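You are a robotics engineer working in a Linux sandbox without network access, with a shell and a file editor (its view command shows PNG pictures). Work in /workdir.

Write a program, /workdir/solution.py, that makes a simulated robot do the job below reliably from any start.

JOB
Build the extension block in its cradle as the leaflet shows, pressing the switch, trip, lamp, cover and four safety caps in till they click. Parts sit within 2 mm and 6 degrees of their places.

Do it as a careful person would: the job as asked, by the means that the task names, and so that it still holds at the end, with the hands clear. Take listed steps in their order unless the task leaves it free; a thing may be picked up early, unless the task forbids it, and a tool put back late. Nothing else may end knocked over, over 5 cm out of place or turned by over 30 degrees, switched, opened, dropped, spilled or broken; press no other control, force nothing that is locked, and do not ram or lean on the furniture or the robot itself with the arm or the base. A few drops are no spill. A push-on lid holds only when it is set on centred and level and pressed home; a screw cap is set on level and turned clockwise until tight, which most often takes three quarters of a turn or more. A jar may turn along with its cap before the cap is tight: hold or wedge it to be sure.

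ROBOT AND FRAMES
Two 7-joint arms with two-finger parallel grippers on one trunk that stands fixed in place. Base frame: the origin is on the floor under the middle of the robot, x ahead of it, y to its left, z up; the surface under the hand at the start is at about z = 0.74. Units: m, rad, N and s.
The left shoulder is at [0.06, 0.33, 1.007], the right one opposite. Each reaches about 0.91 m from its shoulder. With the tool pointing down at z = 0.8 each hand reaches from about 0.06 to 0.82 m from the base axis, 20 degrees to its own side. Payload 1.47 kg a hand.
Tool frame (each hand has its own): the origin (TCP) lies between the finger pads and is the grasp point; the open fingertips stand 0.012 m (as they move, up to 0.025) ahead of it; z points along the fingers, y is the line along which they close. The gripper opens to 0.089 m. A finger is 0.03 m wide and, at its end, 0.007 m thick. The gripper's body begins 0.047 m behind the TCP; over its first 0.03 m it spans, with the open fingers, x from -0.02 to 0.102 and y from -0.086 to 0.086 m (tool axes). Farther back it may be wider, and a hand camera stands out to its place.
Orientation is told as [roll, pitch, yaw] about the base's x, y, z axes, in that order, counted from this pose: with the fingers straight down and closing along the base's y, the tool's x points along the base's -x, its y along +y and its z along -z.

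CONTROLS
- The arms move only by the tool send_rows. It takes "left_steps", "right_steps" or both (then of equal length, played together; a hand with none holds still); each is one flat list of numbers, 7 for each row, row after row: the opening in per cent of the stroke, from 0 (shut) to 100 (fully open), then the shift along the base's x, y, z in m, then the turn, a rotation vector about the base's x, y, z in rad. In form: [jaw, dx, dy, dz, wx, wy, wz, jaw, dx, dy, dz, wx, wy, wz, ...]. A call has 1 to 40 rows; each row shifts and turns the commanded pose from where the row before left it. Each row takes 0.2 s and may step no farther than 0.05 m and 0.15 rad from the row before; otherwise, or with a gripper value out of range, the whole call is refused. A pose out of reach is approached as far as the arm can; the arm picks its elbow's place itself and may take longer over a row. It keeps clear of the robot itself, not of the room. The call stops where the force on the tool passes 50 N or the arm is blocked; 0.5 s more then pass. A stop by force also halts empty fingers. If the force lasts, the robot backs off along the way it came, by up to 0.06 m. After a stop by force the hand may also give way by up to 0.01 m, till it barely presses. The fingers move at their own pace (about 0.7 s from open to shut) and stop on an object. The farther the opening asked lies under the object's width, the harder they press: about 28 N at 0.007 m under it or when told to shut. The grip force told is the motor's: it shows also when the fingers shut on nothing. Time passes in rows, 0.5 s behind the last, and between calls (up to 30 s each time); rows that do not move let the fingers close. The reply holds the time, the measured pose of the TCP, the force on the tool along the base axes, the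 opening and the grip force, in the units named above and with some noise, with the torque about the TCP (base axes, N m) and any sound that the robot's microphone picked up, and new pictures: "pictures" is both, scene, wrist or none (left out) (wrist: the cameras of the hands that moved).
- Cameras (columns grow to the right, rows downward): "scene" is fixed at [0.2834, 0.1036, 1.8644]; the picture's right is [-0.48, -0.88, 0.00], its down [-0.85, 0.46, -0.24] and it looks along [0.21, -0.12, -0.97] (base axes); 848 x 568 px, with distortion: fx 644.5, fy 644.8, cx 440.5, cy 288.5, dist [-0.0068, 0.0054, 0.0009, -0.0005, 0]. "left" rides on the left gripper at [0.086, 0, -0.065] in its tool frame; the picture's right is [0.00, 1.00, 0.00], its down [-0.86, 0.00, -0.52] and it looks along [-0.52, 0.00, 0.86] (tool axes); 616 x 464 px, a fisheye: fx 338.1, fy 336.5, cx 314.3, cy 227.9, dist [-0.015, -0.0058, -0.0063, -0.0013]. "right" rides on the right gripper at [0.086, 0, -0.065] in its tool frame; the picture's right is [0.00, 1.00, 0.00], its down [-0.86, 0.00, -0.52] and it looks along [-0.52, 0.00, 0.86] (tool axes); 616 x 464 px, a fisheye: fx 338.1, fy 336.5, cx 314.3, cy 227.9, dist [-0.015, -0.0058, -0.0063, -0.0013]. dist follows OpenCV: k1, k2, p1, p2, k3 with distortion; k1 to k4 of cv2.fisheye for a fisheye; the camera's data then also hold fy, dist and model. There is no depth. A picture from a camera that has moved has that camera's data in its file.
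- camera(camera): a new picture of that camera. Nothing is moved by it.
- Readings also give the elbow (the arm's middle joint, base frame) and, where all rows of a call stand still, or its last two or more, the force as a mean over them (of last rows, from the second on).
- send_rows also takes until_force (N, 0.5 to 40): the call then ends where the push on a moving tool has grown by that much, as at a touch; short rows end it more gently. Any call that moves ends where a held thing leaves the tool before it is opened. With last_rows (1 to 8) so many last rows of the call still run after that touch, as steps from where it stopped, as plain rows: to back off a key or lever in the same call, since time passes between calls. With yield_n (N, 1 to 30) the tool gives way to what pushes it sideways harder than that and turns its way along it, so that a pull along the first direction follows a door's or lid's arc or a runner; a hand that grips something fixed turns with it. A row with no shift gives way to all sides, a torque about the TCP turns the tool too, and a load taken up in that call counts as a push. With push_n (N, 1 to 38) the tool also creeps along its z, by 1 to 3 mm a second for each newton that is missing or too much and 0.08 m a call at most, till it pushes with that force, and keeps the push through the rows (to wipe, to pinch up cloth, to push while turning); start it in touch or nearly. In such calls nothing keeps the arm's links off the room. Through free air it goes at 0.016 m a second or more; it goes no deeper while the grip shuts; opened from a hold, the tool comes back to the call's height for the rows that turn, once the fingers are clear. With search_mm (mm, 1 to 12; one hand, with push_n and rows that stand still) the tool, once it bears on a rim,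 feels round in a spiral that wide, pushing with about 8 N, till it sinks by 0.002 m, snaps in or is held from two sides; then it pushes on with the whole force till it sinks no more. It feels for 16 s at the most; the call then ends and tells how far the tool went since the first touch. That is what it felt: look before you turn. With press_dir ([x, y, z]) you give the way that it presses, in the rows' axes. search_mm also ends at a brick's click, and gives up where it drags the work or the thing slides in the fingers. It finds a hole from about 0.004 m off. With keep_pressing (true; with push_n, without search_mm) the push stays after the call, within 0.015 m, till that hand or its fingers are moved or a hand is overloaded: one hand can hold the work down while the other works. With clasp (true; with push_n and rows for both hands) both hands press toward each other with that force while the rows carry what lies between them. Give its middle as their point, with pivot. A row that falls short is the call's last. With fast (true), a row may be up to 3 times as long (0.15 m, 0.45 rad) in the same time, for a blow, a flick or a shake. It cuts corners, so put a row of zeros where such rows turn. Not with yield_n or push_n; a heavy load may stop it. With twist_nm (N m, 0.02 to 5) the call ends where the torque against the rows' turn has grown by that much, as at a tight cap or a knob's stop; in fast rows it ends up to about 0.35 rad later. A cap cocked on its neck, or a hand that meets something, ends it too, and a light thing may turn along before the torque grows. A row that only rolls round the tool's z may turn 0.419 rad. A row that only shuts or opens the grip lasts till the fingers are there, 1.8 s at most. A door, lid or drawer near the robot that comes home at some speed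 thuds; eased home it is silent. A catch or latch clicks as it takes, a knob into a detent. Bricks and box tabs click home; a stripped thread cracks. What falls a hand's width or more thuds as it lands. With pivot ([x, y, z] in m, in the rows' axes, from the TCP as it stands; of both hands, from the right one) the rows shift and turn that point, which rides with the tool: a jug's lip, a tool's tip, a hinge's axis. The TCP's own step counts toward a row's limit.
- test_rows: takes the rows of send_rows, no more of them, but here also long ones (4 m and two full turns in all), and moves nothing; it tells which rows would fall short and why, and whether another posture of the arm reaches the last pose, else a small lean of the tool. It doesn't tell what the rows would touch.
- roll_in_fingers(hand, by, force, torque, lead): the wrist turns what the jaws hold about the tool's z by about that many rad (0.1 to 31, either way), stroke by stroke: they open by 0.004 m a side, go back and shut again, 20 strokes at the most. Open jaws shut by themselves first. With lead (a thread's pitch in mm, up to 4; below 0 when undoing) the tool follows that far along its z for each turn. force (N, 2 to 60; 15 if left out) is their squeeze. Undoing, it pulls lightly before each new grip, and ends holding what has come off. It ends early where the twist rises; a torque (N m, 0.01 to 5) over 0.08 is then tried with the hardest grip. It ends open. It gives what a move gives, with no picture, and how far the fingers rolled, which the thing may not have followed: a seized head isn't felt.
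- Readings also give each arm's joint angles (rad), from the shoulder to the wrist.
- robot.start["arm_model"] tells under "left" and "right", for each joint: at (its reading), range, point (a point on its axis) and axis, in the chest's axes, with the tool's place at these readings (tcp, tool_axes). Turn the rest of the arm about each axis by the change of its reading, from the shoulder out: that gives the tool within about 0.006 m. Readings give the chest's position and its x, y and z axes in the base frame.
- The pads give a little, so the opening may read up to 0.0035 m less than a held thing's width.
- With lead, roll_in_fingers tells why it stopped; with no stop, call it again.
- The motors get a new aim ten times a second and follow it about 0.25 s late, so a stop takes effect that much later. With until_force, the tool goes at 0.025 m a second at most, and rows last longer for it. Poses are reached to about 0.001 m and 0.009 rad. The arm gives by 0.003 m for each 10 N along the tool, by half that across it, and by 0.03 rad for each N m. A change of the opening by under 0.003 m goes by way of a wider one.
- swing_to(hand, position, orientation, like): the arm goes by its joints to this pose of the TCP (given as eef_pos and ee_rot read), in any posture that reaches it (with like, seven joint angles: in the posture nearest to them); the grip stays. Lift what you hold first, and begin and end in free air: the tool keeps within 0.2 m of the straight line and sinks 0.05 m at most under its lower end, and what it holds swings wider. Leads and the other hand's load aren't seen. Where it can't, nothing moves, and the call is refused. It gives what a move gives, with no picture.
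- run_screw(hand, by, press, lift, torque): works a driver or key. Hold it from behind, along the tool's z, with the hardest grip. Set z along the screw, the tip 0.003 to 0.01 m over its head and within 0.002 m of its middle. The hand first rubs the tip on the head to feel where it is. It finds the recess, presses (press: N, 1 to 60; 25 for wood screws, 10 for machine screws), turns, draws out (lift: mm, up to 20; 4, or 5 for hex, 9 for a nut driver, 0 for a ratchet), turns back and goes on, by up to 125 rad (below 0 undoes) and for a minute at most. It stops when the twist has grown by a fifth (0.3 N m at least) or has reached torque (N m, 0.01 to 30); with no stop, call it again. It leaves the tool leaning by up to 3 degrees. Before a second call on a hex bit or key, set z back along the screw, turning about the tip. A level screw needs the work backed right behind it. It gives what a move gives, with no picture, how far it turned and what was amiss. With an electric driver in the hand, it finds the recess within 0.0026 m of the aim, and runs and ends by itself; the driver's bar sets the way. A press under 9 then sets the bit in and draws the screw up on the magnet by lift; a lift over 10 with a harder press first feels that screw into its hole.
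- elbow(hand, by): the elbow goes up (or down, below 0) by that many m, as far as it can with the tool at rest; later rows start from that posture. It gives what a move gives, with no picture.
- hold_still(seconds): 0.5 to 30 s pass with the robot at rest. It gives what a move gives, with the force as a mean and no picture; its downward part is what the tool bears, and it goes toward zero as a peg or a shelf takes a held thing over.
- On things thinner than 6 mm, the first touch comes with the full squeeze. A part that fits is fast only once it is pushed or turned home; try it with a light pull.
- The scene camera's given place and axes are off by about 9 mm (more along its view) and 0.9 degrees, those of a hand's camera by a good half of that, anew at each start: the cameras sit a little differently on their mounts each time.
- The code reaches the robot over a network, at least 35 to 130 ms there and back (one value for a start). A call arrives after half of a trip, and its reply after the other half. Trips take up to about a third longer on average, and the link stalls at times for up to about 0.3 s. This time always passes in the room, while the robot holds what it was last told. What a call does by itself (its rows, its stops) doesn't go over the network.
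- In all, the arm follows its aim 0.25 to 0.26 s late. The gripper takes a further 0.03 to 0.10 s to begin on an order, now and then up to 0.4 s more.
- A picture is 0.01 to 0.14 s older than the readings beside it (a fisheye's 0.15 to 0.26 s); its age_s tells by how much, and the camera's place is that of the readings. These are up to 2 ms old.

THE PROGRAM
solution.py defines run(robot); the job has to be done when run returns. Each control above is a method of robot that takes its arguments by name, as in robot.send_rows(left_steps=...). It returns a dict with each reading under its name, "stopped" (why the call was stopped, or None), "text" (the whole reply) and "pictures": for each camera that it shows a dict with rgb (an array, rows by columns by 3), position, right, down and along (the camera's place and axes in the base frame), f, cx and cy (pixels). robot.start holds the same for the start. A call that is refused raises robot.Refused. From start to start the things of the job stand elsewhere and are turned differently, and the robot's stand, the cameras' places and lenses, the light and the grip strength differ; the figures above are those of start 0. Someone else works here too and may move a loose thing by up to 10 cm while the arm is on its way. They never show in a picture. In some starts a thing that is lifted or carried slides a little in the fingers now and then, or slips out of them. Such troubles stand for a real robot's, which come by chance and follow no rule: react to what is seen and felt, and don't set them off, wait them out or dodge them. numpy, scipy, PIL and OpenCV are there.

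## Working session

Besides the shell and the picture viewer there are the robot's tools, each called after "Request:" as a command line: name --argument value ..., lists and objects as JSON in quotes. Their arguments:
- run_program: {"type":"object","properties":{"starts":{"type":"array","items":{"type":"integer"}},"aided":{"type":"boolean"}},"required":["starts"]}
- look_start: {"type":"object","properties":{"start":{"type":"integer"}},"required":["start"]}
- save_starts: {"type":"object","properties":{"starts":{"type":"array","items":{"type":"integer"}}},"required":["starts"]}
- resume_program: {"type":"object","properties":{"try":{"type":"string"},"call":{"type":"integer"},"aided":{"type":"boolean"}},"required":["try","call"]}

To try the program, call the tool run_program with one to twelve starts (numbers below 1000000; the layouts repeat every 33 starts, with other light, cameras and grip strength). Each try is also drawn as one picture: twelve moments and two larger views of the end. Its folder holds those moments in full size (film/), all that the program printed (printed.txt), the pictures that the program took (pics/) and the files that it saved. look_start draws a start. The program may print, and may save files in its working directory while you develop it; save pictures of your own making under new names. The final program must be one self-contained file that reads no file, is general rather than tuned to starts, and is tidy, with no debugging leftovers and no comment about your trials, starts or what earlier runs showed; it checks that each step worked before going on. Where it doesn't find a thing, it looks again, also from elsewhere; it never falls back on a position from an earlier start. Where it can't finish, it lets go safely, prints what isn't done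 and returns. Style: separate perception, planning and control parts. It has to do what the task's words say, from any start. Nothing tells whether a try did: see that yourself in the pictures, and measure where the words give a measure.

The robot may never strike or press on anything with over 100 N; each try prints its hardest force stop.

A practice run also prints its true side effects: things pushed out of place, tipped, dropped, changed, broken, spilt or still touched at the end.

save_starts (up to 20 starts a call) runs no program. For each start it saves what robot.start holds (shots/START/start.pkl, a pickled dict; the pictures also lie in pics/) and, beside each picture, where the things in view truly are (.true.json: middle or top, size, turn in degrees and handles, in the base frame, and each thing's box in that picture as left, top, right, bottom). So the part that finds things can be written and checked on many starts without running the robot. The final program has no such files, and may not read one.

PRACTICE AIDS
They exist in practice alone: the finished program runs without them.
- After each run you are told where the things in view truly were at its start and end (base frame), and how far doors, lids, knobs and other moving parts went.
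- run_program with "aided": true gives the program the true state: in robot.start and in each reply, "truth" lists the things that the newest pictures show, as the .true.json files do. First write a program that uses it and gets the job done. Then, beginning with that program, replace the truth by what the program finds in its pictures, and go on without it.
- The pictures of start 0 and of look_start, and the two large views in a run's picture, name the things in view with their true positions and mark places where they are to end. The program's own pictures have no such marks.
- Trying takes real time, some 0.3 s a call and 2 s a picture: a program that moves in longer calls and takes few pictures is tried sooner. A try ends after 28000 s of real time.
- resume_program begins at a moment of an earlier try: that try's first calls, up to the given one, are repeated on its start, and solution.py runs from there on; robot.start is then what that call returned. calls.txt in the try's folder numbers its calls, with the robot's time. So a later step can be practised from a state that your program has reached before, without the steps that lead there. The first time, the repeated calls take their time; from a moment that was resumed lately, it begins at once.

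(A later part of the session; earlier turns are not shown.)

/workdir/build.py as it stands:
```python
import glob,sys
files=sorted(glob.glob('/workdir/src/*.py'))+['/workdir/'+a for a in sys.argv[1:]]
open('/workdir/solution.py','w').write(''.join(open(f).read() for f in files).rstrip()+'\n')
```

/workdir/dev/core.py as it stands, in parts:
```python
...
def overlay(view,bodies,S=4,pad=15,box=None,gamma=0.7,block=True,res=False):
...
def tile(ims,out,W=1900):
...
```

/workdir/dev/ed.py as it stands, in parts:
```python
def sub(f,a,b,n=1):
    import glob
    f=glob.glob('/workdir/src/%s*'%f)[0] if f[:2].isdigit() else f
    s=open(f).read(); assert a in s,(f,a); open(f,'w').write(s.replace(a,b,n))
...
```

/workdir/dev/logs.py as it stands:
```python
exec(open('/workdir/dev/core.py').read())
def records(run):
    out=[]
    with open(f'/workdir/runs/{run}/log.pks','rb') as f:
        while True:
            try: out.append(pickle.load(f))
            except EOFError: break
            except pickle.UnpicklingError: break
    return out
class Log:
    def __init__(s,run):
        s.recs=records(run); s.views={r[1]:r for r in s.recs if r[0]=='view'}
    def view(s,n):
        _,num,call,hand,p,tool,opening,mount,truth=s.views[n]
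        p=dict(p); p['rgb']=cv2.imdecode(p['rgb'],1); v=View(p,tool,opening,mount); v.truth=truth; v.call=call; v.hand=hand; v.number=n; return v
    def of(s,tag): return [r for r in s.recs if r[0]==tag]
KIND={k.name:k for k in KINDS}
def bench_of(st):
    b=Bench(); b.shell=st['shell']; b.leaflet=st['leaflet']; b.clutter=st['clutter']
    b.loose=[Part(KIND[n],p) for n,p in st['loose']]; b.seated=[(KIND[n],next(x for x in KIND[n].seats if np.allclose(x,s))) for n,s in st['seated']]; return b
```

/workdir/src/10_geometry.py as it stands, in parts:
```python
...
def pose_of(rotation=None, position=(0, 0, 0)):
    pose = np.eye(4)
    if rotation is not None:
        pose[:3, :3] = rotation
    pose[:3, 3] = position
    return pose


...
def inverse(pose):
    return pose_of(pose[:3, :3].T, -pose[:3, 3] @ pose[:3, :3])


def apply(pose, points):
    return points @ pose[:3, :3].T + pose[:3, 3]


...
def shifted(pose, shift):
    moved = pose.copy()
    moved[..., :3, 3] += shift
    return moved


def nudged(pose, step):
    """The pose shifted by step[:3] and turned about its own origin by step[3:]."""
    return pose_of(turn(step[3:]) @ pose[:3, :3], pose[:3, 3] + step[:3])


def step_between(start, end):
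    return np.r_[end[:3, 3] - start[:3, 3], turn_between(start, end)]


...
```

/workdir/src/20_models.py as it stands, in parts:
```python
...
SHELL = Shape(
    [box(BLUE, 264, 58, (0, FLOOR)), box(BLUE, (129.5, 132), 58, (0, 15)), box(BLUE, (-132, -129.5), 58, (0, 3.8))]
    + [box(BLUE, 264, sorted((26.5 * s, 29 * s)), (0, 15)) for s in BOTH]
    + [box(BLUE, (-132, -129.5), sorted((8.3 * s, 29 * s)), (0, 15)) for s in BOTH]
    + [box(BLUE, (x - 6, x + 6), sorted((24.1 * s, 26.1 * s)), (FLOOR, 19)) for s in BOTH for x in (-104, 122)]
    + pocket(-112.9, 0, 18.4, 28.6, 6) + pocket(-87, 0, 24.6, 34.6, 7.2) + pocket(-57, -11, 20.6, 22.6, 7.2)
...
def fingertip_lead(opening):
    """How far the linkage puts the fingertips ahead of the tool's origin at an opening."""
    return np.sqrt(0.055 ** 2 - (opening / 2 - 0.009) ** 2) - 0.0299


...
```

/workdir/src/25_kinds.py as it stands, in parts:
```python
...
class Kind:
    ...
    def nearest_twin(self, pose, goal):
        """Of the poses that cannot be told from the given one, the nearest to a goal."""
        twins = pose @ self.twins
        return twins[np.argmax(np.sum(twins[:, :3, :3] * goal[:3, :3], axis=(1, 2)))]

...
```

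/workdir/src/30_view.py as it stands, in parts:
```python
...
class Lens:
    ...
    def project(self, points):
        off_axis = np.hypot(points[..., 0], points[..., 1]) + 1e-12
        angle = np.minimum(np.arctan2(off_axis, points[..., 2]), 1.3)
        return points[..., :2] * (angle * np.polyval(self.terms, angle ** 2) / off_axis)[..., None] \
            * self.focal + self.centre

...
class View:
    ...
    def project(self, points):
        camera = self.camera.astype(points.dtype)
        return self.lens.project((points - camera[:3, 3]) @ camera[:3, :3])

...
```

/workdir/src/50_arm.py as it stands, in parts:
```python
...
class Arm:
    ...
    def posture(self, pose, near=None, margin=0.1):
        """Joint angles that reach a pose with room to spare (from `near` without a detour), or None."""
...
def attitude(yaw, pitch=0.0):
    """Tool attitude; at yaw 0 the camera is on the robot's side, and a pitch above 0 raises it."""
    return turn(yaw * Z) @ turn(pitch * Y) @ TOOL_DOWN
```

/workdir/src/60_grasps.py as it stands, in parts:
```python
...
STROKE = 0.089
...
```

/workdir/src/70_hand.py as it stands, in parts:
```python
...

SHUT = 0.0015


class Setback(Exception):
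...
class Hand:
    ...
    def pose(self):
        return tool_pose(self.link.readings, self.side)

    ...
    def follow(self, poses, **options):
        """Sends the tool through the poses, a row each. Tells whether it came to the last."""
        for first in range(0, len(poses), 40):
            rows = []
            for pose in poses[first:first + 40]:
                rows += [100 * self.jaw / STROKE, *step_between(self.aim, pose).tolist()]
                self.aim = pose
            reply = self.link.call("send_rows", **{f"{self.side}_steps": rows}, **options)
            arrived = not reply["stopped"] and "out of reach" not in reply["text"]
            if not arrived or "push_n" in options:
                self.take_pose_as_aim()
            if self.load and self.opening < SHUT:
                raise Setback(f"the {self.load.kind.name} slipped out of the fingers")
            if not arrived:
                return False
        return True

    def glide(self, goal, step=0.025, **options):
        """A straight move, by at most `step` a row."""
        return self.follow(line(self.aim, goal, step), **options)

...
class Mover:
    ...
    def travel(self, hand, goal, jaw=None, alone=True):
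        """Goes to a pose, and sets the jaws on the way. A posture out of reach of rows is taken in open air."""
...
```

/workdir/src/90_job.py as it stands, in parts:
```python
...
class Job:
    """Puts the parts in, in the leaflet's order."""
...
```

```bash
cd /workdir; cat runs/015_start19/trace.txt | cut -c1-200
```

```text
start [-0.1 -0.2  0. ] [0. 0. 0.] None ['clock: 1.0']
small 4.9e-05 [ 1.37 -0.1   0.  ] [0. 0. 0.] None ['clock: 7.6']
small 0.00044 [2.87 0.   0.  ] [0. 0. 0.] None ['clock: 14.2']
travel [ 2.24 -0.09  1.79] [-1.31 -3.84 -1.51] None ['clock: 20.7']
  still [1.54 0.01 1.39] [ 1.68 -5.79 -0.05] None ['clock: 21.7']
  down [ 2.84 -0.79  0.49] [ 1.68 -5.79 -0.05] None ['clock: 23.2']
  guarded [ 2.64 -1.59  0.89] [ 1.68 -5.79 -0.05] None ['clock: 24.8']
  jaw [ 2.54 -1.59  0.89] [ 1.68 -5.79 -0.05] None ['clock: 26.0']
travel [ 0.42 -1.22  0.05] [-1.17 -2.26 -0.07] None ['clock: 27.8']
  still [ 0.52 -1.22  0.05] [ 0.78 -1.84 -0.07] None ['clock: 28.7']
  down [ 2.92 -0.62  0.95] [0.37 0.08 0.32] None ['clock: 30.3']
  guarded [ 2.92 -0.22  1.85] [ 0.78 -1.84 -0.07] None ['clock: 31.9']
  jaw [ 3.02 -0.22  1.85] [ 0.78 -1.84 -0.07] None ['clock: 33.1']
travel [ 3.28 -1.59  1.51] [ 0.24 -5.06 -3.31] None ['clock: 35.4']
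  still [ 2.48 -0.69  1.61] [-0.24 -2.28 -0.26] None ['clock: 36.4']
  down [ 1.48 -0.89  0.41] [-1.06 -1.7  -0.26] None ['clock: 37.9']
  guarded [ 1.98 -1.39  0.11] [-1.06 -1.7  -1.26] None ['clock: 39.5']
  jaw [ 1.88 -1.19  0.11] [-1.06 -1.7   0.74] None ['clock: 40.7']
travel [ 2.13 -1.15  3.06] [1.16 3.12 0.09] None ['clock: 42.8']
  still [ 2.03 -1.25  3.06] [-1.94  3.68 -5.13] None ['clock: 43.7']
  down [ 2.13 -1.55  1.66] [-1.94  3.68 -5.13] None ['clock: 45.3']
  guarded [ 2.33 -0.65  0.66] [-1.94  3.68 -5.13] None ['clock: 46.9']
  jaw [ 2.33 -0.55  0.76] [-2.81  2.56  4.09] None ['clock: 48.1']
travel [ 4.15 -3.13  3.5 ] [-2.15 -0.92  1.18] None ['clock: 51.4']
  still [ 3.05 -2.43  2.  ] [-2.97 -0.35  1.18] None ['clock: 53.1']
  down [ 2.85 -0.63  0.3 ] [-2.97 -0.35  1.18] None ['clock: 54.7']
  guarded [ 1.55 -0.43  1.  ] [-2.97 -0.35  1.18] None ['clock: 56.2']
  jaw [ 2.45 -0.93  0.8 ] [-2.97 -0.35  1.18] None ['clock: 57.4']
travel [ 1.87 -1.19 -1.3 ] [ 0.23 -0.14  3.97] None ['clock: 60.2']
  still [ 2.97 -0.89 -1.  ] [-2.52 -0.82  3.93] None ['clock: 61.2']
  down [ 2.97 -0.49  0.3 ] [-1.49  0.89  3.97] None ['clock: 62.8']
  guarded [ 3.07 -1.19  0.7 ] [ 0.23 -0.14  3.97] None ['clock: 64.3']
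  jaw [ 3.07 -1.09  0.8 ] [-1.49  0.89  3.97] None ['clock: 65.5']
travel [ 3.92 -2.71  2.42] [-1.56 -1.91 -2.37] None ['clock: 67.8']
  still [ 3.52 -1.11  2.42] [ 0.42 -2.93 -1.14] None ['clock: 68.8']
  down [ 2.82 -0.01  1.12] [ 0.42 -2.93 -1.14] None ['clock: 70.4']
  guarded [2.02 0.59 1.02] [ 0.42 -2.93 -1.14] None ['clock: 72.0']
  jaw [2.02 0.59 1.02] [ 0.42 -2.93 -1.14] None ['clock: 73.1']
travel [ 3.8  -0.3   1.16] [ 1.77  0.79 -1.3 ] None ['clock: 75.8']
  still [ 4.   -0.1   1.16] [ 1.77  0.79 -1.3 ] None ['clock: 76.8']
  down [ 2.7  -0.8   0.46] [ 1.25  1.65 -1.3 ] None ['clock: 78.4']
  guarded [ 2.6  -0.4   0.06] [ 1.25  1.65 -1.3 ] None ['clock: 80.0']
  jaw [ 2.7  -0.5   0.06] [ 1.25  1.65 -1.3 ] None ['clock: 81.2']
travel [ 3.58 -0.64  1.11] [-3.08 -1.01  1.9 ] None ['clock: 83.6']
  still [ 3.68 -0.34  1.31] [-4.02 -0.68  0.9 ] None ['clock: 84.6']
  down [ 2.28 -0.94  0.91] [-2.44  0.84  1.32] None ['clock: 86.2']
  guarded [ 2.58 -0.64 -0.39] [-3.38  1.17  1.32] None ['clock: 87.8']
  jaw [ 3.28 -0.04 -0.39] [-3.38  1.17  1.32] None ['clock: 89.0']
travel [ 2.95 -0.16  0.42] [ 2.47 -0.01  0.74] None ['clock: 90.6']
  still [2.75 0.04 0.42] [ 2.46 -2.01 -0.28] None ['clock: 91.6']
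  down [ 2.35 -1.06 -0.18] [ 2.47 -0.01 -0.26] None ['clock: 93.2']
  guarded [ 2.55 -0.46 -0.78] [ 2.47 -0.01 -0.26] None ['clock: 94.7']
  jaw [ 2.85 -0.56  0.42] [ 2.47 -0.01 -0.26] None ['clock: 95.7']
travel [ 0.75 -2.86  2.72] [-1.14  0.53  0.22] None ['clock: 98.2']
  still [ 1.05 -2.56  3.12] [ 0.67 -0.31  1.22] None ['clock: 99.2']
  down [ 2.25 -0.86  2.22] [1.51 1.47 1.56] None ['clock: 100.8']
  guarded [2.65 0.24 1.72] [1.5  1.47 3.56] None ['clock: 102.3']
  jaw [2.85 0.14 1.72] [1.51 1.47 1.56] None ['clock: 103.5']
travel [2.04 0.16 2.49] [0.42 0.76 0.88] None ['clock: 108.1']
  still [ 2.24 -0.34  2.99] [-1.03 -1.87  0.88] None ['clock: 109.0']
  down [ 2.04 -0.54  1.29] [-1.03 -1.87  0.88] None ['clock: 110.7']
  guarded [ 1.94 -0.04  1.19] [-0.07 -0.12  0.88] None ['clock: 112.3']
  jaw [ 1.94 -0.04  1.29] [-0.07 -0.12  0.88] None ['clock: 113.4']
```

```bash
cd /workdir; cat dev/ed.py; python - <<'EOF'
exec(open('dev/ed.py').read())
sub('70', """                rows += [100 * self.jaw / STROKE, *step_between(self.aim, pose).tolist()]
                self.aim = pose
""", """                step = np.round(step_between(self.aim, pose) / ROW_GRAIN) * ROW_GRAIN
                rows += [100 * self.jaw / STROKE, *step.tolist()]
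                self.aim = nudged(self.aim, step)
""")
sub('70', "SHUT = 0.0015\n", "SHUT = 0.0015\nROW_GRAIN = np.repeat([1e-4, 1e-3], 3)  # rows are sent in steps that the robot takes without rounding\n")
EOF
cat > dev/x_drift.py <<'EOF'

def run(robot):
    np.set_printoptions(precision=2, suppress=True, linewidth=200)
    job = Job(robot); L, R = job.hands
    out = open('trace.txt', 'w', buffering=1)
    def rep(tag, h, goal=None):
        d = step_between(h.aim if goal is None else goal, h.pose)
        print(tag, *np.round(d * 1000, 2), h.link.readings['stopped'], file=out)
    rng = np.random.default_rng(int(robot.start['right_eef_pos'][0] * 1e4))
    for k in range(22):
        goal = pose_of(attitude(-rng.uniform(0.3, 2.8), rng.uniform(-0.3, 0.3)), (rng.uniform(0.45, 0.62), rng.uniform(-0.25, 0.15), rng.uniform(0.87, 0.90)))
        if R.arm.posture(goal) is None: continue
        job.mover.travel(R, goal, 0.05); rep('travel', R)
        R.follow([R.aim] * 2); rep('still', R)
        R.glide(shifted(R.aim, -0.01 * Z), 0.004, until_force=5); rep('down1', R)
        R.glide(shifted(R.aim, -0.01 * Z), 0.004, until_force=5); rep('down2', R)
        goal = R.aim.copy()
        R.glide(shifted(R.aim, goal[:3, 3] - R.pose[:3, 3])); rep('corr1', R, goal)
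        R.glide(shifted(R.aim, goal[:3, 3] - R.pose[:3, 3])); rep('corr2', R, goal)
        R.glide(shifted(R.aim, -0.003 * Z), 0.004, until_force=5); rep('then3', R, shifted(goal, -0.003 * Z))
        R.glide(shifted(R.aim, -0.003 * Z), 0.004, until_force=5); rep('then6', R, shifted(goal, -0.006 * Z))
EOF
python build.py dev/x_drift.py
```

```text
def sub(f,a,b,n=1):
    import glob
    f=glob.glob('/workdir/src/%s*'%f)[0] if f[:2].isdigit() else f
    s=open(f).read(); assert a in s,(f,a); open(f,'w').write(s.replace(a,b,n))
def between(f,a,b,new):
    import glob
    f=glob.glob('/workdir/src/%s*'%f)[0] if f[:2].isdigit() else f
    s=open(f).read(); i=s.index(a); j=s.index(b,i) if b else len(s); open(f,'w').write(s[:i]+new+s[j:])
```

Request:
run_program --starts '[19,6]'

```text
start 19: the program ran to its end; ended at 189 s after 169 calls; force stops 0; side effects: none; picture: runs/016_start19/film.png
truly, at the start (base frame, m): brass contact rail middle [0.674, -0.364, 0.756], turned -179.0 degrees; brass contact rail middle [0.644, -0.227, 0.756], turned -91.0 degrees; white terminal block middle [0.669, -0.191, 0.756], turned -7.0 degrees; grey cord entry middle [0.692, -0.032, 0.758], turned 103.0 degrees; grey outlet insert middle [0.414, 0.292, 0.755], turned -1.0 degrees; grey outlet insert middle [0.697, -0.107, 0.764], turned 11.0 degrees; grey outlet insert middle [0.751, 0.241, 0.755], turned 44.0 degrees; grey outlet insert middle [0.437, 0.007, 0.755], turned -119.0 degrees; red rocker switch middle [0.594, -0.035, 0.765], turned 143.0 degrees; black overload trip middle [0.683, 0.283, 0.756], turned -42.0 degrees; green pilot lamp middle [0.662, 0.176, 0.765], turned 120.0 degrees; white block cover middle [0.664, -0.458, 0.757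], turned 175.0 degrees; orange safety cap middle [0.419, -0.188, 0.753], turned 73.0 degrees; orange safety cap middle [0.443, -0.339, 0.753], turned -137.0 degrees; orange safety cap middle [0.443, -0.27, 0.753], turned 36.0 degrees; orange safety cap middle [0.426, -0.438, 0.753], turned -48.0 degrees
truly, at the end (base frame, m): brass contact rail middle [0.674, -0.364, 0.756], turned -179.0 degrees; brass contact rail middle [0.644, -0.227, 0.756], turned -91.0 degrees; white terminal block middle [0.669, -0.191, 0.756], turned -7.0 degrees; grey cord entry middle [0.692, -0.032, 0.758], turned 103.0 degrees; grey outlet insert middle [0.414, 0.292, 0.755], turned -1.0 degrees; grey outlet insert middle [0.697, -0.107, 0.764], turned 11.0 degrees; grey outlet insert middle [0.751, 0.241, 0.755], turned 44.0 degrees; grey outlet insert middle [0.437, 0.007, 0.755], turned -119.0 degrees; red rocker switch middle [0.594, -0.035, 0.765], turned 143.0 degrees; black overload trip middle [0.683, 0.283, 0.756], turned -42.0 degrees; green pilot lamp middle [0.662, 0.176, 0.765], turned 120.0 degrees; white block cover middle [0.664, -0.458, 0.757], turned 175.0 degrees; orange safety cap middle [0.419, -0.188, 0.753], turned 73.0 degrees; orange safety cap middle [0.443, -0.339, 0.753], turned -137.0 degrees; orange safety cap middle [0.443, -0.27, 0.753], turned 36.0 degrees; orange safety cap middle [0.426, -0.438, 0.753], turned -48.0 degrees

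start 6: the program ran to its end; ended at 188 s after 169 calls; force stops 0; side effects: none; picture: runs/016_start6/film.png
truly, at the start (base frame, m): brass contact rail middle [0.736, 0.074, 0.756], turned 100.0 degrees; brass contact rail middle [0.627, -0.064, 0.756], turned -95.0 degrees; white terminal block middle [0.675, 0.1, 0.756], turned -25.0 degrees; grey cord entry middle [0.502, 0.064, 0.749], turned -82.0 degrees; grey outlet insert middle [0.459, 0.249, 0.755], turned -116.0 degrees; grey outlet insert middle [0.664, 0.439, 0.755], turned -9.0 degrees; grey outlet insert middle [0.438, 0.093, 0.755], turned 126.0 degrees; grey outlet insert middle [0.725, 0.371, 0.764], turned -98.0 degrees; red rocker switch middle [0.593, 0.225, 0.765], turned 21.0 degrees; black overload trip middle [0.647, 0.202, 0.765], turned -67.0 degrees; green pilot lamp middle [0.59, 0.348, 0.765], turned -166.0 degrees; white block cover middle [0.7, -0.215, 0.757], turned -90.0 degrees; orange safety cap middle [0.46, -0.257, 0.753], turned -106.0 degrees; orange safety cap middle [0.483, 0.003, 0.753], turned 88.0 degrees; orange safety cap middle [0.488, -0.206, 0.753], turned -87.0 degrees; orange safety cap middle [0.458, -0.1, 0.753], turned -70.0 degrees
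truly, at the end (base frame, m): brass contact rail middle [0.736, 0.074, 0.756], turned 100.0 degrees; brass contact rail middle [0.627, -0.064, 0.756], turned -95.0 degrees; white terminal block middle [0.675, 0.1, 0.756], turned -25.0 degrees; grey cord entry middle [0.502, 0.064, 0.749], turned -82.0 degrees; grey outlet insert middle [0.459, 0.249, 0.755], turned -116.0 degrees; grey outlet insert middle [0.664, 0.439, 0.755], turned -9.0 degrees; grey outlet insert middle [0.438, 0.093, 0.755], turned 126.0 degrees; grey outlet insert middle [0.725, 0.371, 0.764], turned -98.0 degrees; red rocker switch middle [0.593, 0.225, 0.765], turned 21.0 degrees; black overload trip middle [0.647, 0.202, 0.765], turned -67.0 degrees; green pilot lamp middle [0.59, 0.348, 0.765], turned -166.0 degrees; white block cover middle [0.7, -0.215, 0.757], turned -90.0 degrees; orange safety cap middle [0.46, -0.257, 0.753], turned -106.0 degrees; orange safety cap middle [0.483, 0.003, 0.753], turned 88.0 degrees; orange safety cap middle [0.488, -0.206, 0.753], turned -87.0 degrees; orange safety cap middle [0.458, -0.1, 0.753], turned -70.0 degrees
```

```bash
cd /workdir; python - <<'EOF'
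import numpy as np,collections
np.set_printoptions(precision=2,suppress=True,linewidth=200)
for r in ('016_start19','016_start6'):
    D=collections.defaultdict(list)
    for l in open(f'runs/{r}/trace.txt'):
        w=l.split(); D[w[0]].append(list(map(float,w[1:7])))
    for k,v in D.items(): v=np.array(v); print(r,k,len(v),'mean',v.mean(0),'sd',v.std(0),'max',np.abs(v).max(0))
EOF
head -32 runs/016_start19/trace.txt
```

```text
016_start19 travel 21 mean [-0.1  -0.41  0.28 -0.55  0.14  1.27] sd [0.77 0.98 0.77 3.24 2.06 2.27] max [2.2  1.9  1.6  5.79 4.44 5.61]
016_start19 still 21 mean [-0.1  -0.44  0.31 -0.21  0.15  1.82] sd [0.7  0.89 0.8  2.65 2.01 2.06] max [1.8  1.8  1.6  5.29 4.75 5.78]
016_start19 down1 21 mean [-0.06 -0.43 -0.01 -0.6   0.44  1.78] sd [0.44 0.59 0.6  2.54 1.96 2.06] max [1.   1.4  1.3  5.07 4.75 5.78]
016_start19 down2 21 mean [ 0.14 -0.28 -0.06 -0.45  0.52  1.27] sd [0.38 0.46 0.38 2.67 1.87 1.84] max [0.7  1.2  1.1  5.29 4.75 4.03]
016_start19 corr1 21 mean [-0.19  0.19 -0.02 -0.48  0.25  1.34] sd [0.48 0.51 0.26 2.73 1.82 2.01] max [1.   1.1  0.6  5.29 4.75 5.35]
016_start19 corr2 21 mean [ 0.17  0.04  0.06 -0.56  0.25  1.33] sd [0.51 0.5  0.43 2.6  1.93 1.93] max [1.3  1.   1.1  5.29 4.75 4.03]
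016_start19 then3 21 mean [ 0.14  0.    0.01 -0.66  0.27  1.19] sd [0.56 0.59 0.49 2.64 1.93 1.82] max [1.3  1.3  1.3  5.29 4.75 3.97]
016_start19 then6 21 mean [ 0.1  -0.03  0.18 -0.57  0.09  1.14] sd [0.61 0.66 0.46 2.67 1.92 2.03] max [1.3  1.3  1.3  5.29 4.75 4.03]
016_start6 travel 21 mean [-0.1   0.33 -0.26  0.05 -0.05 -0.68] sd [0.65 0.72 0.83 1.97 2.11 2.32] max [1.2  2.1  2.1  4.42 4.02 5.57]
016_start6 still 21 mean [-0.07  0.34 -0.23  0.03  0.01 -0.82] sd [0.7  0.77 0.77 2.12 2.14 2.44] max [1.3  1.9  2.2  4.25 4.26 5.57]
016_start6 down1 21 mean [-0.13  0.06  0.01 -0.11  0.25 -0.89] sd [0.49 0.51 0.42 1.88 2.15 2.37] max [0.9  1.2  0.9  3.64 4.02 5.57]
016_start6 down2 21 mean [-0.17  0.14 -0.1  -0.25  0.62 -0.88] sd [0.39 0.31 0.45 1.93 2.01 2.35] max [0.8  1.   1.   3.59 4.02 5.15]
016_start6 corr1 21 mean [ 0.1   0.01  0.19 -0.01  0.18 -0.93] sd [0.32 0.36 0.45 1.92 2.08 2.37] max [0.6  1.2  1.4  3.59 4.02 5.57]
016_start6 corr2 21 mean [-0.05 -0.08 -0.2   0.05  0.   -0.96] sd [0.49 0.51 0.53 1.96 2.14 2.33] max [1.1  1.1  1.3  3.64 4.26 5.57]
016_start6 then3 21 mean [-0.12 -0.29 -0.28 -0.16  0.55 -0.5 ] sd [0.6  0.63 0.53 1.89 2.   2.29] max [1.3  1.6  1.1  3.59 4.02 5.15]
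016_start6 then6 21 mean [-0.07 -0.2  -0.15 -0.07  0.49 -0.48] sd [0.66 0.68 0.54 1.88 2.12 2.33] max [1.3  1.2  1.4  3.59 4.02 5.57]
travel -0.8 -1.6 -0.4 4.59 2.04 -0.01 None
still -1.0 -1.6 -0.3 5.29 1.34 -0.02 None
down1 -1.0 -0.6 -0.7 4.59 2.04 -0.01 None
down2 -0.5 -0.1 -0.9 5.29 1.34 -0.02 None
corr1 -0.1 -0.2 0.1 5.29 1.34 -0.02 None
corr2 0.6 -0.4 -0.1 5.29 1.34 -0.02 None
then3 0.8 0.1 0.1 5.29 1.34 -0.02 None
then6 0.6 -0.0 0.6 5.29 1.34 -0.02 None
travel -0.7 -1.5 0.2 0.03 -1.97 1.48 None
still -1.0 -1.4 0.1 1.01 -0.29 4.03 None
down1 0.0 -0.1 -0.4 -0.73 0.71 4.03 None
down2 0.0 0.4 0.5 1.01 -0.29 4.03 None
corr1 -0.6 -0.3 -0.4 1.01 -0.29 4.03 None
corr2 0.7 -0.0 -0.5 1.01 -0.29 4.03 None
then3 1.0 -0.2 0.7 1.01 -0.29 2.03 None
then6 0.8 -0.2 0.4 1.01 -0.29 4.03 None
travel -1.1 1.7 -0.6 -1.76 3.82 4.73 None
still -0.6 1.5 -0.6 -4.58 2.6 3.97 None
down1 0.2 0.1 1.2 -4.58 2.6 3.97 None
down2 0.1 0.2 -0.2 -4.58 2.6 3.97 None
corr1 0.1 0.3 -0.0 -4.58 2.6 3.97 None
corr2 0.1 0.3 -0.0 -4.58 2.6 3.97 None
then3 -0.2 0.1 -0.5 -4.58 2.6 3.97 None
then6 0.6 -0.2 -0.0 -3.23 1.13 3.97 None
travel -0.6 1.0 0.6 3.48 1.33 -0.05 None
still -0.7 0.9 1.4 3.48 1.33 -0.05 None
down1 0.1 0.9 1.3 3.48 1.33 -0.05 None
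down2 0.2 -0.1 0.3 3.82 3.24 0.45 None
corr1 -1.0 0.7 0.1 3.48 1.33 -0.05 None
corr2 1.1 -0.8 -0.1 3.48 1.33 -0.05 None
then3 1.2 -0.6 0.1 3.48 1.33 -0.05 None
then6 1.0 -0.4 -0.0 3.48 1.33 -0.05 None
```

```bash
cd /workdir; cat > dev/a2.py <<'EOF'
exec(open('/workdir/dev/logs.py').read())
ims=[]
for run,lefts in (('014_start6',{32:3.4,37:2.3}),('014_start19',{32:3.1,37:2.0})):
    L=Log(run)
    for r in L.of('held'):
        if r[1][0] in lefts:
            load=inverse(r[4])@r[5]; k=KIND[r[2]]; v=L.view(r[1][0]); sh=r[6]['shell']
            seat=k.nearest_twin(sh@k.seats[0],r[5]); tool=inverse(sh)@seat@inverse(load)
            print(run,r[1],'tip in shell',apply(tool,Z*fingertip_lead(v.opening))*1000+Z*lefts[r[1][0]],'open',v.opening)
    for n in (32,38):
        v=L.view(n); u=v.lens.project(apply(inverse(v.camera),apply(sh,np.array([[-0.105,0,0.01]]))))[0] if hasattr(v.lens,'project') else None
        print(u)
        ims.append(overlay(v,[(SHELL,sh)],S=4,box=(int(u[0])-115,int(u[1])-80,int(u[0])+115,int(u[1])+80)))
tile(ims,'v/a2.png')
EOF
sed -n 1,182p src/30_view.py; python dev/a2.py
```

```text
# ======================================================================================
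# Perception: pictures, and fitting shapes to their edges
# ======================================================================================

NOMINAL_MOUNT = pose_of(turn([-0.4257, -0.4255, 1.5276]), (0.0863, 0, -0.0646))


def sample(image, pixels):
    """Bilinear samples of an image at an array of (column, row) places."""
    flat = pixels.reshape(-1, 2).astype(np.float32)
    count = len(flat)
    flat = np.resize(flat, (count // 1024 + 1, 1024, 2))
    values = cv2.remap(image, flat, None, cv2.INTER_LINEAR, borderMode=cv2.BORDER_REPLICATE)
    return values.reshape(-1, *image.shape[2:])[:count].reshape(*pixels.shape[:-1], *image.shape[2:])


class Lens:
    """The equidistant fisheye model of a hand camera."""

    def __init__(self, picture):
        self.focal = np.array([picture["f"], picture.get("fy", picture["f"])], np.float32)
        self.centre = np.array([picture["cx"], picture["cy"]], np.float32)
        self.terms = np.array([*picture["dist"][3::-1], 1.0], np.float32)
        self.size = np.array(picture["rgb"].shape[1::-1])

    def project(self, points):
        off_axis = np.hypot(points[..., 0], points[..., 1]) + 1e-12
        angle = np.minimum(np.arctan2(off_axis, points[..., 2]), 1.3)
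        return points[..., :2] * (angle * np.polyval(self.terms, angle ** 2) / off_axis)[..., None] \
            * self.focal + self.centre

    def rays(self, pixels):
        flat = (pixels - self.centre) / self.focal
        bent = norm(flat) + 1e-12
        angle = bent
        for _ in range(6):
            angle = bent / np.polyval(self.terms, angle ** 2)
        return np.concatenate([flat * (np.sin(angle) / bent)[..., None], np.cos(angle)[..., None]], axis=-1)

    def covers(self, pixels, margin=3):
        inside = ((pixels > margin) & (pixels < self.size - 1 - margin)).all(axis=-1)
        return inside & (norm((pixels - self.centre) / self.focal) < 0.96)


class View:
    """One picture of a hand camera, with the tool's pose and opening at that moment."""

    def __init__(self, picture, tool, opening, mount):
        self.lens = Lens(picture)
        self.rgb = np.asarray(picture["rgb"], np.uint8)
        self.smooth = cv2.GaussianBlur(np.log(self.rgb + np.float32(20)), (0, 0), 0.6)
        self.tool, self.opening = tool, opening
        self.set_mount(mount)

    def set_mount(self, mount):
        self.camera = self.tool @ mount
        self.eye = self.camera[:3, 3]

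    def project(self, points):
        camera = self.camera.astype(points.dtype)
        return self.lens.project((points - camera[:3, 3]) @ camera[:3, :3])

    def rays(self, pixels):
        return self.lens.rays(pixels) @ self.camera[:3, :3].T

    def on_level(self, rays, height):
        """Where rays meet a level plane."""
        return self.eye + rays * ((height - self.eye[2]) / np.minimum(rays[..., 2:], -1e-3))

    def fingers(self):
        return [(FINGER, self.tool @ pose) for pose in finger_poses(self.opening)]

    def hidden(self, points, blockers):
        """Which points lie behind one of the (shape, pose) blockers."""
        hidden = np.zeros(len(points), bool)
        sights = unit(points - self.eye)
        for shape, pose in blockers:
            towards = apply(pose, shape.middle) - self.eye
            near = np.flatnonzero((sights @ towards) ** 2 > towards @ towards - shape.size @ shape.size / 4)
            if len(near):
                back = inverse(pose)
                hidden[near] |= shape.crosses(apply(back, self.eye), apply(back, points[near]))
        return hidden


class Edges:
    """The edges of a posed shape that one view shows, and how far the picture's edges lie off."""

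    def __init__(self, view, shape, pose, blockers=(), outline_only=False):
        self.view, self.shape = view, shape
        eye = apply(inverse(pose), view.eye)
        sights = unit(eye - shape.edge_points)
        facing = np.einsum("nkj,nj->nk", shape.edge_normals, sights) > 0
        rim = facing[:, 0] != facing[:, 1]
        keep = rim if outline_only else np.where(shape.edge_smooth, rim, facing.any(axis=1))
        keep = keep & (norm(np.cross(sights, shape.edge_tangents)) > 0.3)
        keep &= view.lens.covers(view.project(apply(pose, shape.edge_points)))
        index = np.flatnonzero(keep)
        if outline_only:
            aside = unit(np.cross(sights[index], shape.edge_tangents[index]))
            aside *= np.sign(np.sum(aside * shape.edge_normals[index].sum(axis=1), axis=1))[:, None]
            index = index[~shape.crosses(eye, shape.edge_points[index] + 0.6 * MM * aside, until=9.0)]
        else:
            index = index[~shape.crosses(eye, shape.edge_points[index] + 0.1 * MM * shape.edge_outward[index])]
        self.index = index[~view.hidden(apply(pose, shape.edge_points[index]), blockers)]

    def keep(self, wanted):
        self.index = self.index[wanted]

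    def locate(self, pose):
        """Places the edges in the picture. `rates` tells pixels outward per metre of shift."""
        shape, index, view = self.shape, self.index, self.view
        self.points = apply(pose, shape.edge_points[index])
        pixels = view.project(self.points + 1e-4 * np.vstack([np.zeros(3), np.eye(3)])[:, None])
        self.pixels = pixels[0]
        slopes = (pixels[1:] - pixels[0]) / 1e-4
        self.along = unit(np.einsum("jnk,nj->nk", slopes, shape.edge_tangents[index] @ pose[:3, :3].T))
        across = self.along[:, ::-1] * (1, -1)
        rates = np.einsum("jnk,nk->nj", slopes, across)
        outward = shape.edge_normals[index].sum(axis=1) @ pose[:3, :3].T
        signs = np.where(np.sum(rates * outward, axis=1) < 0, -1.0, 1.0)[:, None]
        self.across, self.rates = across * signs, rates * signs

    def _profiles(self, image, offsets):
        lines = self.pixels[:, None] + offsets[:, None] * self.across[:, None]
        sides = np.array([-1.2, 0, 1.2])[:, None, None, None] * self.along[:, None]
        return sample(image, lines + sides).mean(axis=0)

    def match_outline(self, likeness, reach):
        """Finds where a map of the shape's colours falls off, within `reach` pixels."""
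        band = 4
        offsets = np.arange(-reach - band, reach + band + 1.0)
        sums = np.cumsum(self._profiles(likeness, offsets), axis=1)
        inside = (sums[:, band:-band] - sums[:, :-2 * band]) / band
        outside = (sums[:, 2 * band:] - sums[:, band:-band]) / band
        places = offsets[band:-band] + 0.5
        self._choose(np.maximum(inside - outside, 0), places, reach)
        self.weights = np.clip((self.strengths - 0.15) / 0.4, 0, 1)

    def match_contrast(self, reach):
        """Finds the nearest clear change of colour, within `reach` pixels."""
        offsets = np.arange(-reach - 1, reach + 1.01, 0.5)
        profiles = self._profiles(self.view.smooth, offsets)
        self._choose(norm(profiles[:, 2:] - profiles[:, :-2]), offsets[1:-1], 0.8 * reach)
        self.weights = np.clip((self.strengths - 0.015) / 0.06, 0, 1)

    def _choose(self, response, places, spread):
        middle = response[:, 1:-1]
        peaks = (middle >= response[:, :-2]) & (middle > response[:, 2:])
        best = np.argmax(peaks * np.sqrt(middle) * np.exp(-0.5 * (places[1:-1] / spread) ** 2), axis=1)
        rows = np.arange(len(best))
        before, peak, after = (response[rows, best + k] for k in range(3))
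        bend = np.minimum(before - 2 * peak + after, -1e-9)
        self.misses = places[best + 1] + (places[1] - places[0]) * np.clip(0.5 * (before - after) / bend, -1, 1)
        self.strengths = peak * peaks[rows, best]

    def slopes(self, centre):
        """Change of each edge's place per shift of the shape and turn about the centre."""
        return np.hstack([self.rates, np.cross(self.points - centre, self.rates)])


def robust_solve(slopes, misses, weights, scale, stiffness, pull=0.0):
    """Least squares that ignores outliers, with a spring of that stiffness towards `pull`."""
    step = np.zeros(slopes.shape[1])
    spring = stiffness @ (step + pull)
    for width in (3 * scale, 1.5 * scale, scale, scale):
        share = weights / (1 + ((misses - slopes @ step) / width) ** 2) ** 2 / scale ** 2
        step = np.linalg.solve(slopes.T @ (slopes * share[:, None]) + stiffness, slopes.T @ (share * misses) + spring)
    return step


def turned_spring(stiffness, frame):
    """A spring that is given in the axes of a frame."""
    axes = np.kron(np.eye(2), frame[:3, :3])
    return axes @ stiffness @ axes.T


def stiffness_of(shift, angle):
    """Spring for a pose that is known to about that shift and angle (numbers or triples)."""
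    return np.diag(1 / np.r_[np.broadcast_to(shift, 3), np.broadcast_to(angle, 3)] ** 2)


014_start6 [32] tip in shell [-107.406   -0.021   12.406] open 0.0238
014_start6 [37] tip in shell [-104.551   -0.078   12.493] open 0.0241
[308.149 273.924]
[302.326 246.4  ]
014_start19 [32] tip in shell [-107.571    0.027   12.495] open 0.0239
014_start19 [37] tip in shell [-106.708   -0.156   12.285] open 0.0239
[313.25  287.209]
[314.136 237.124]
```

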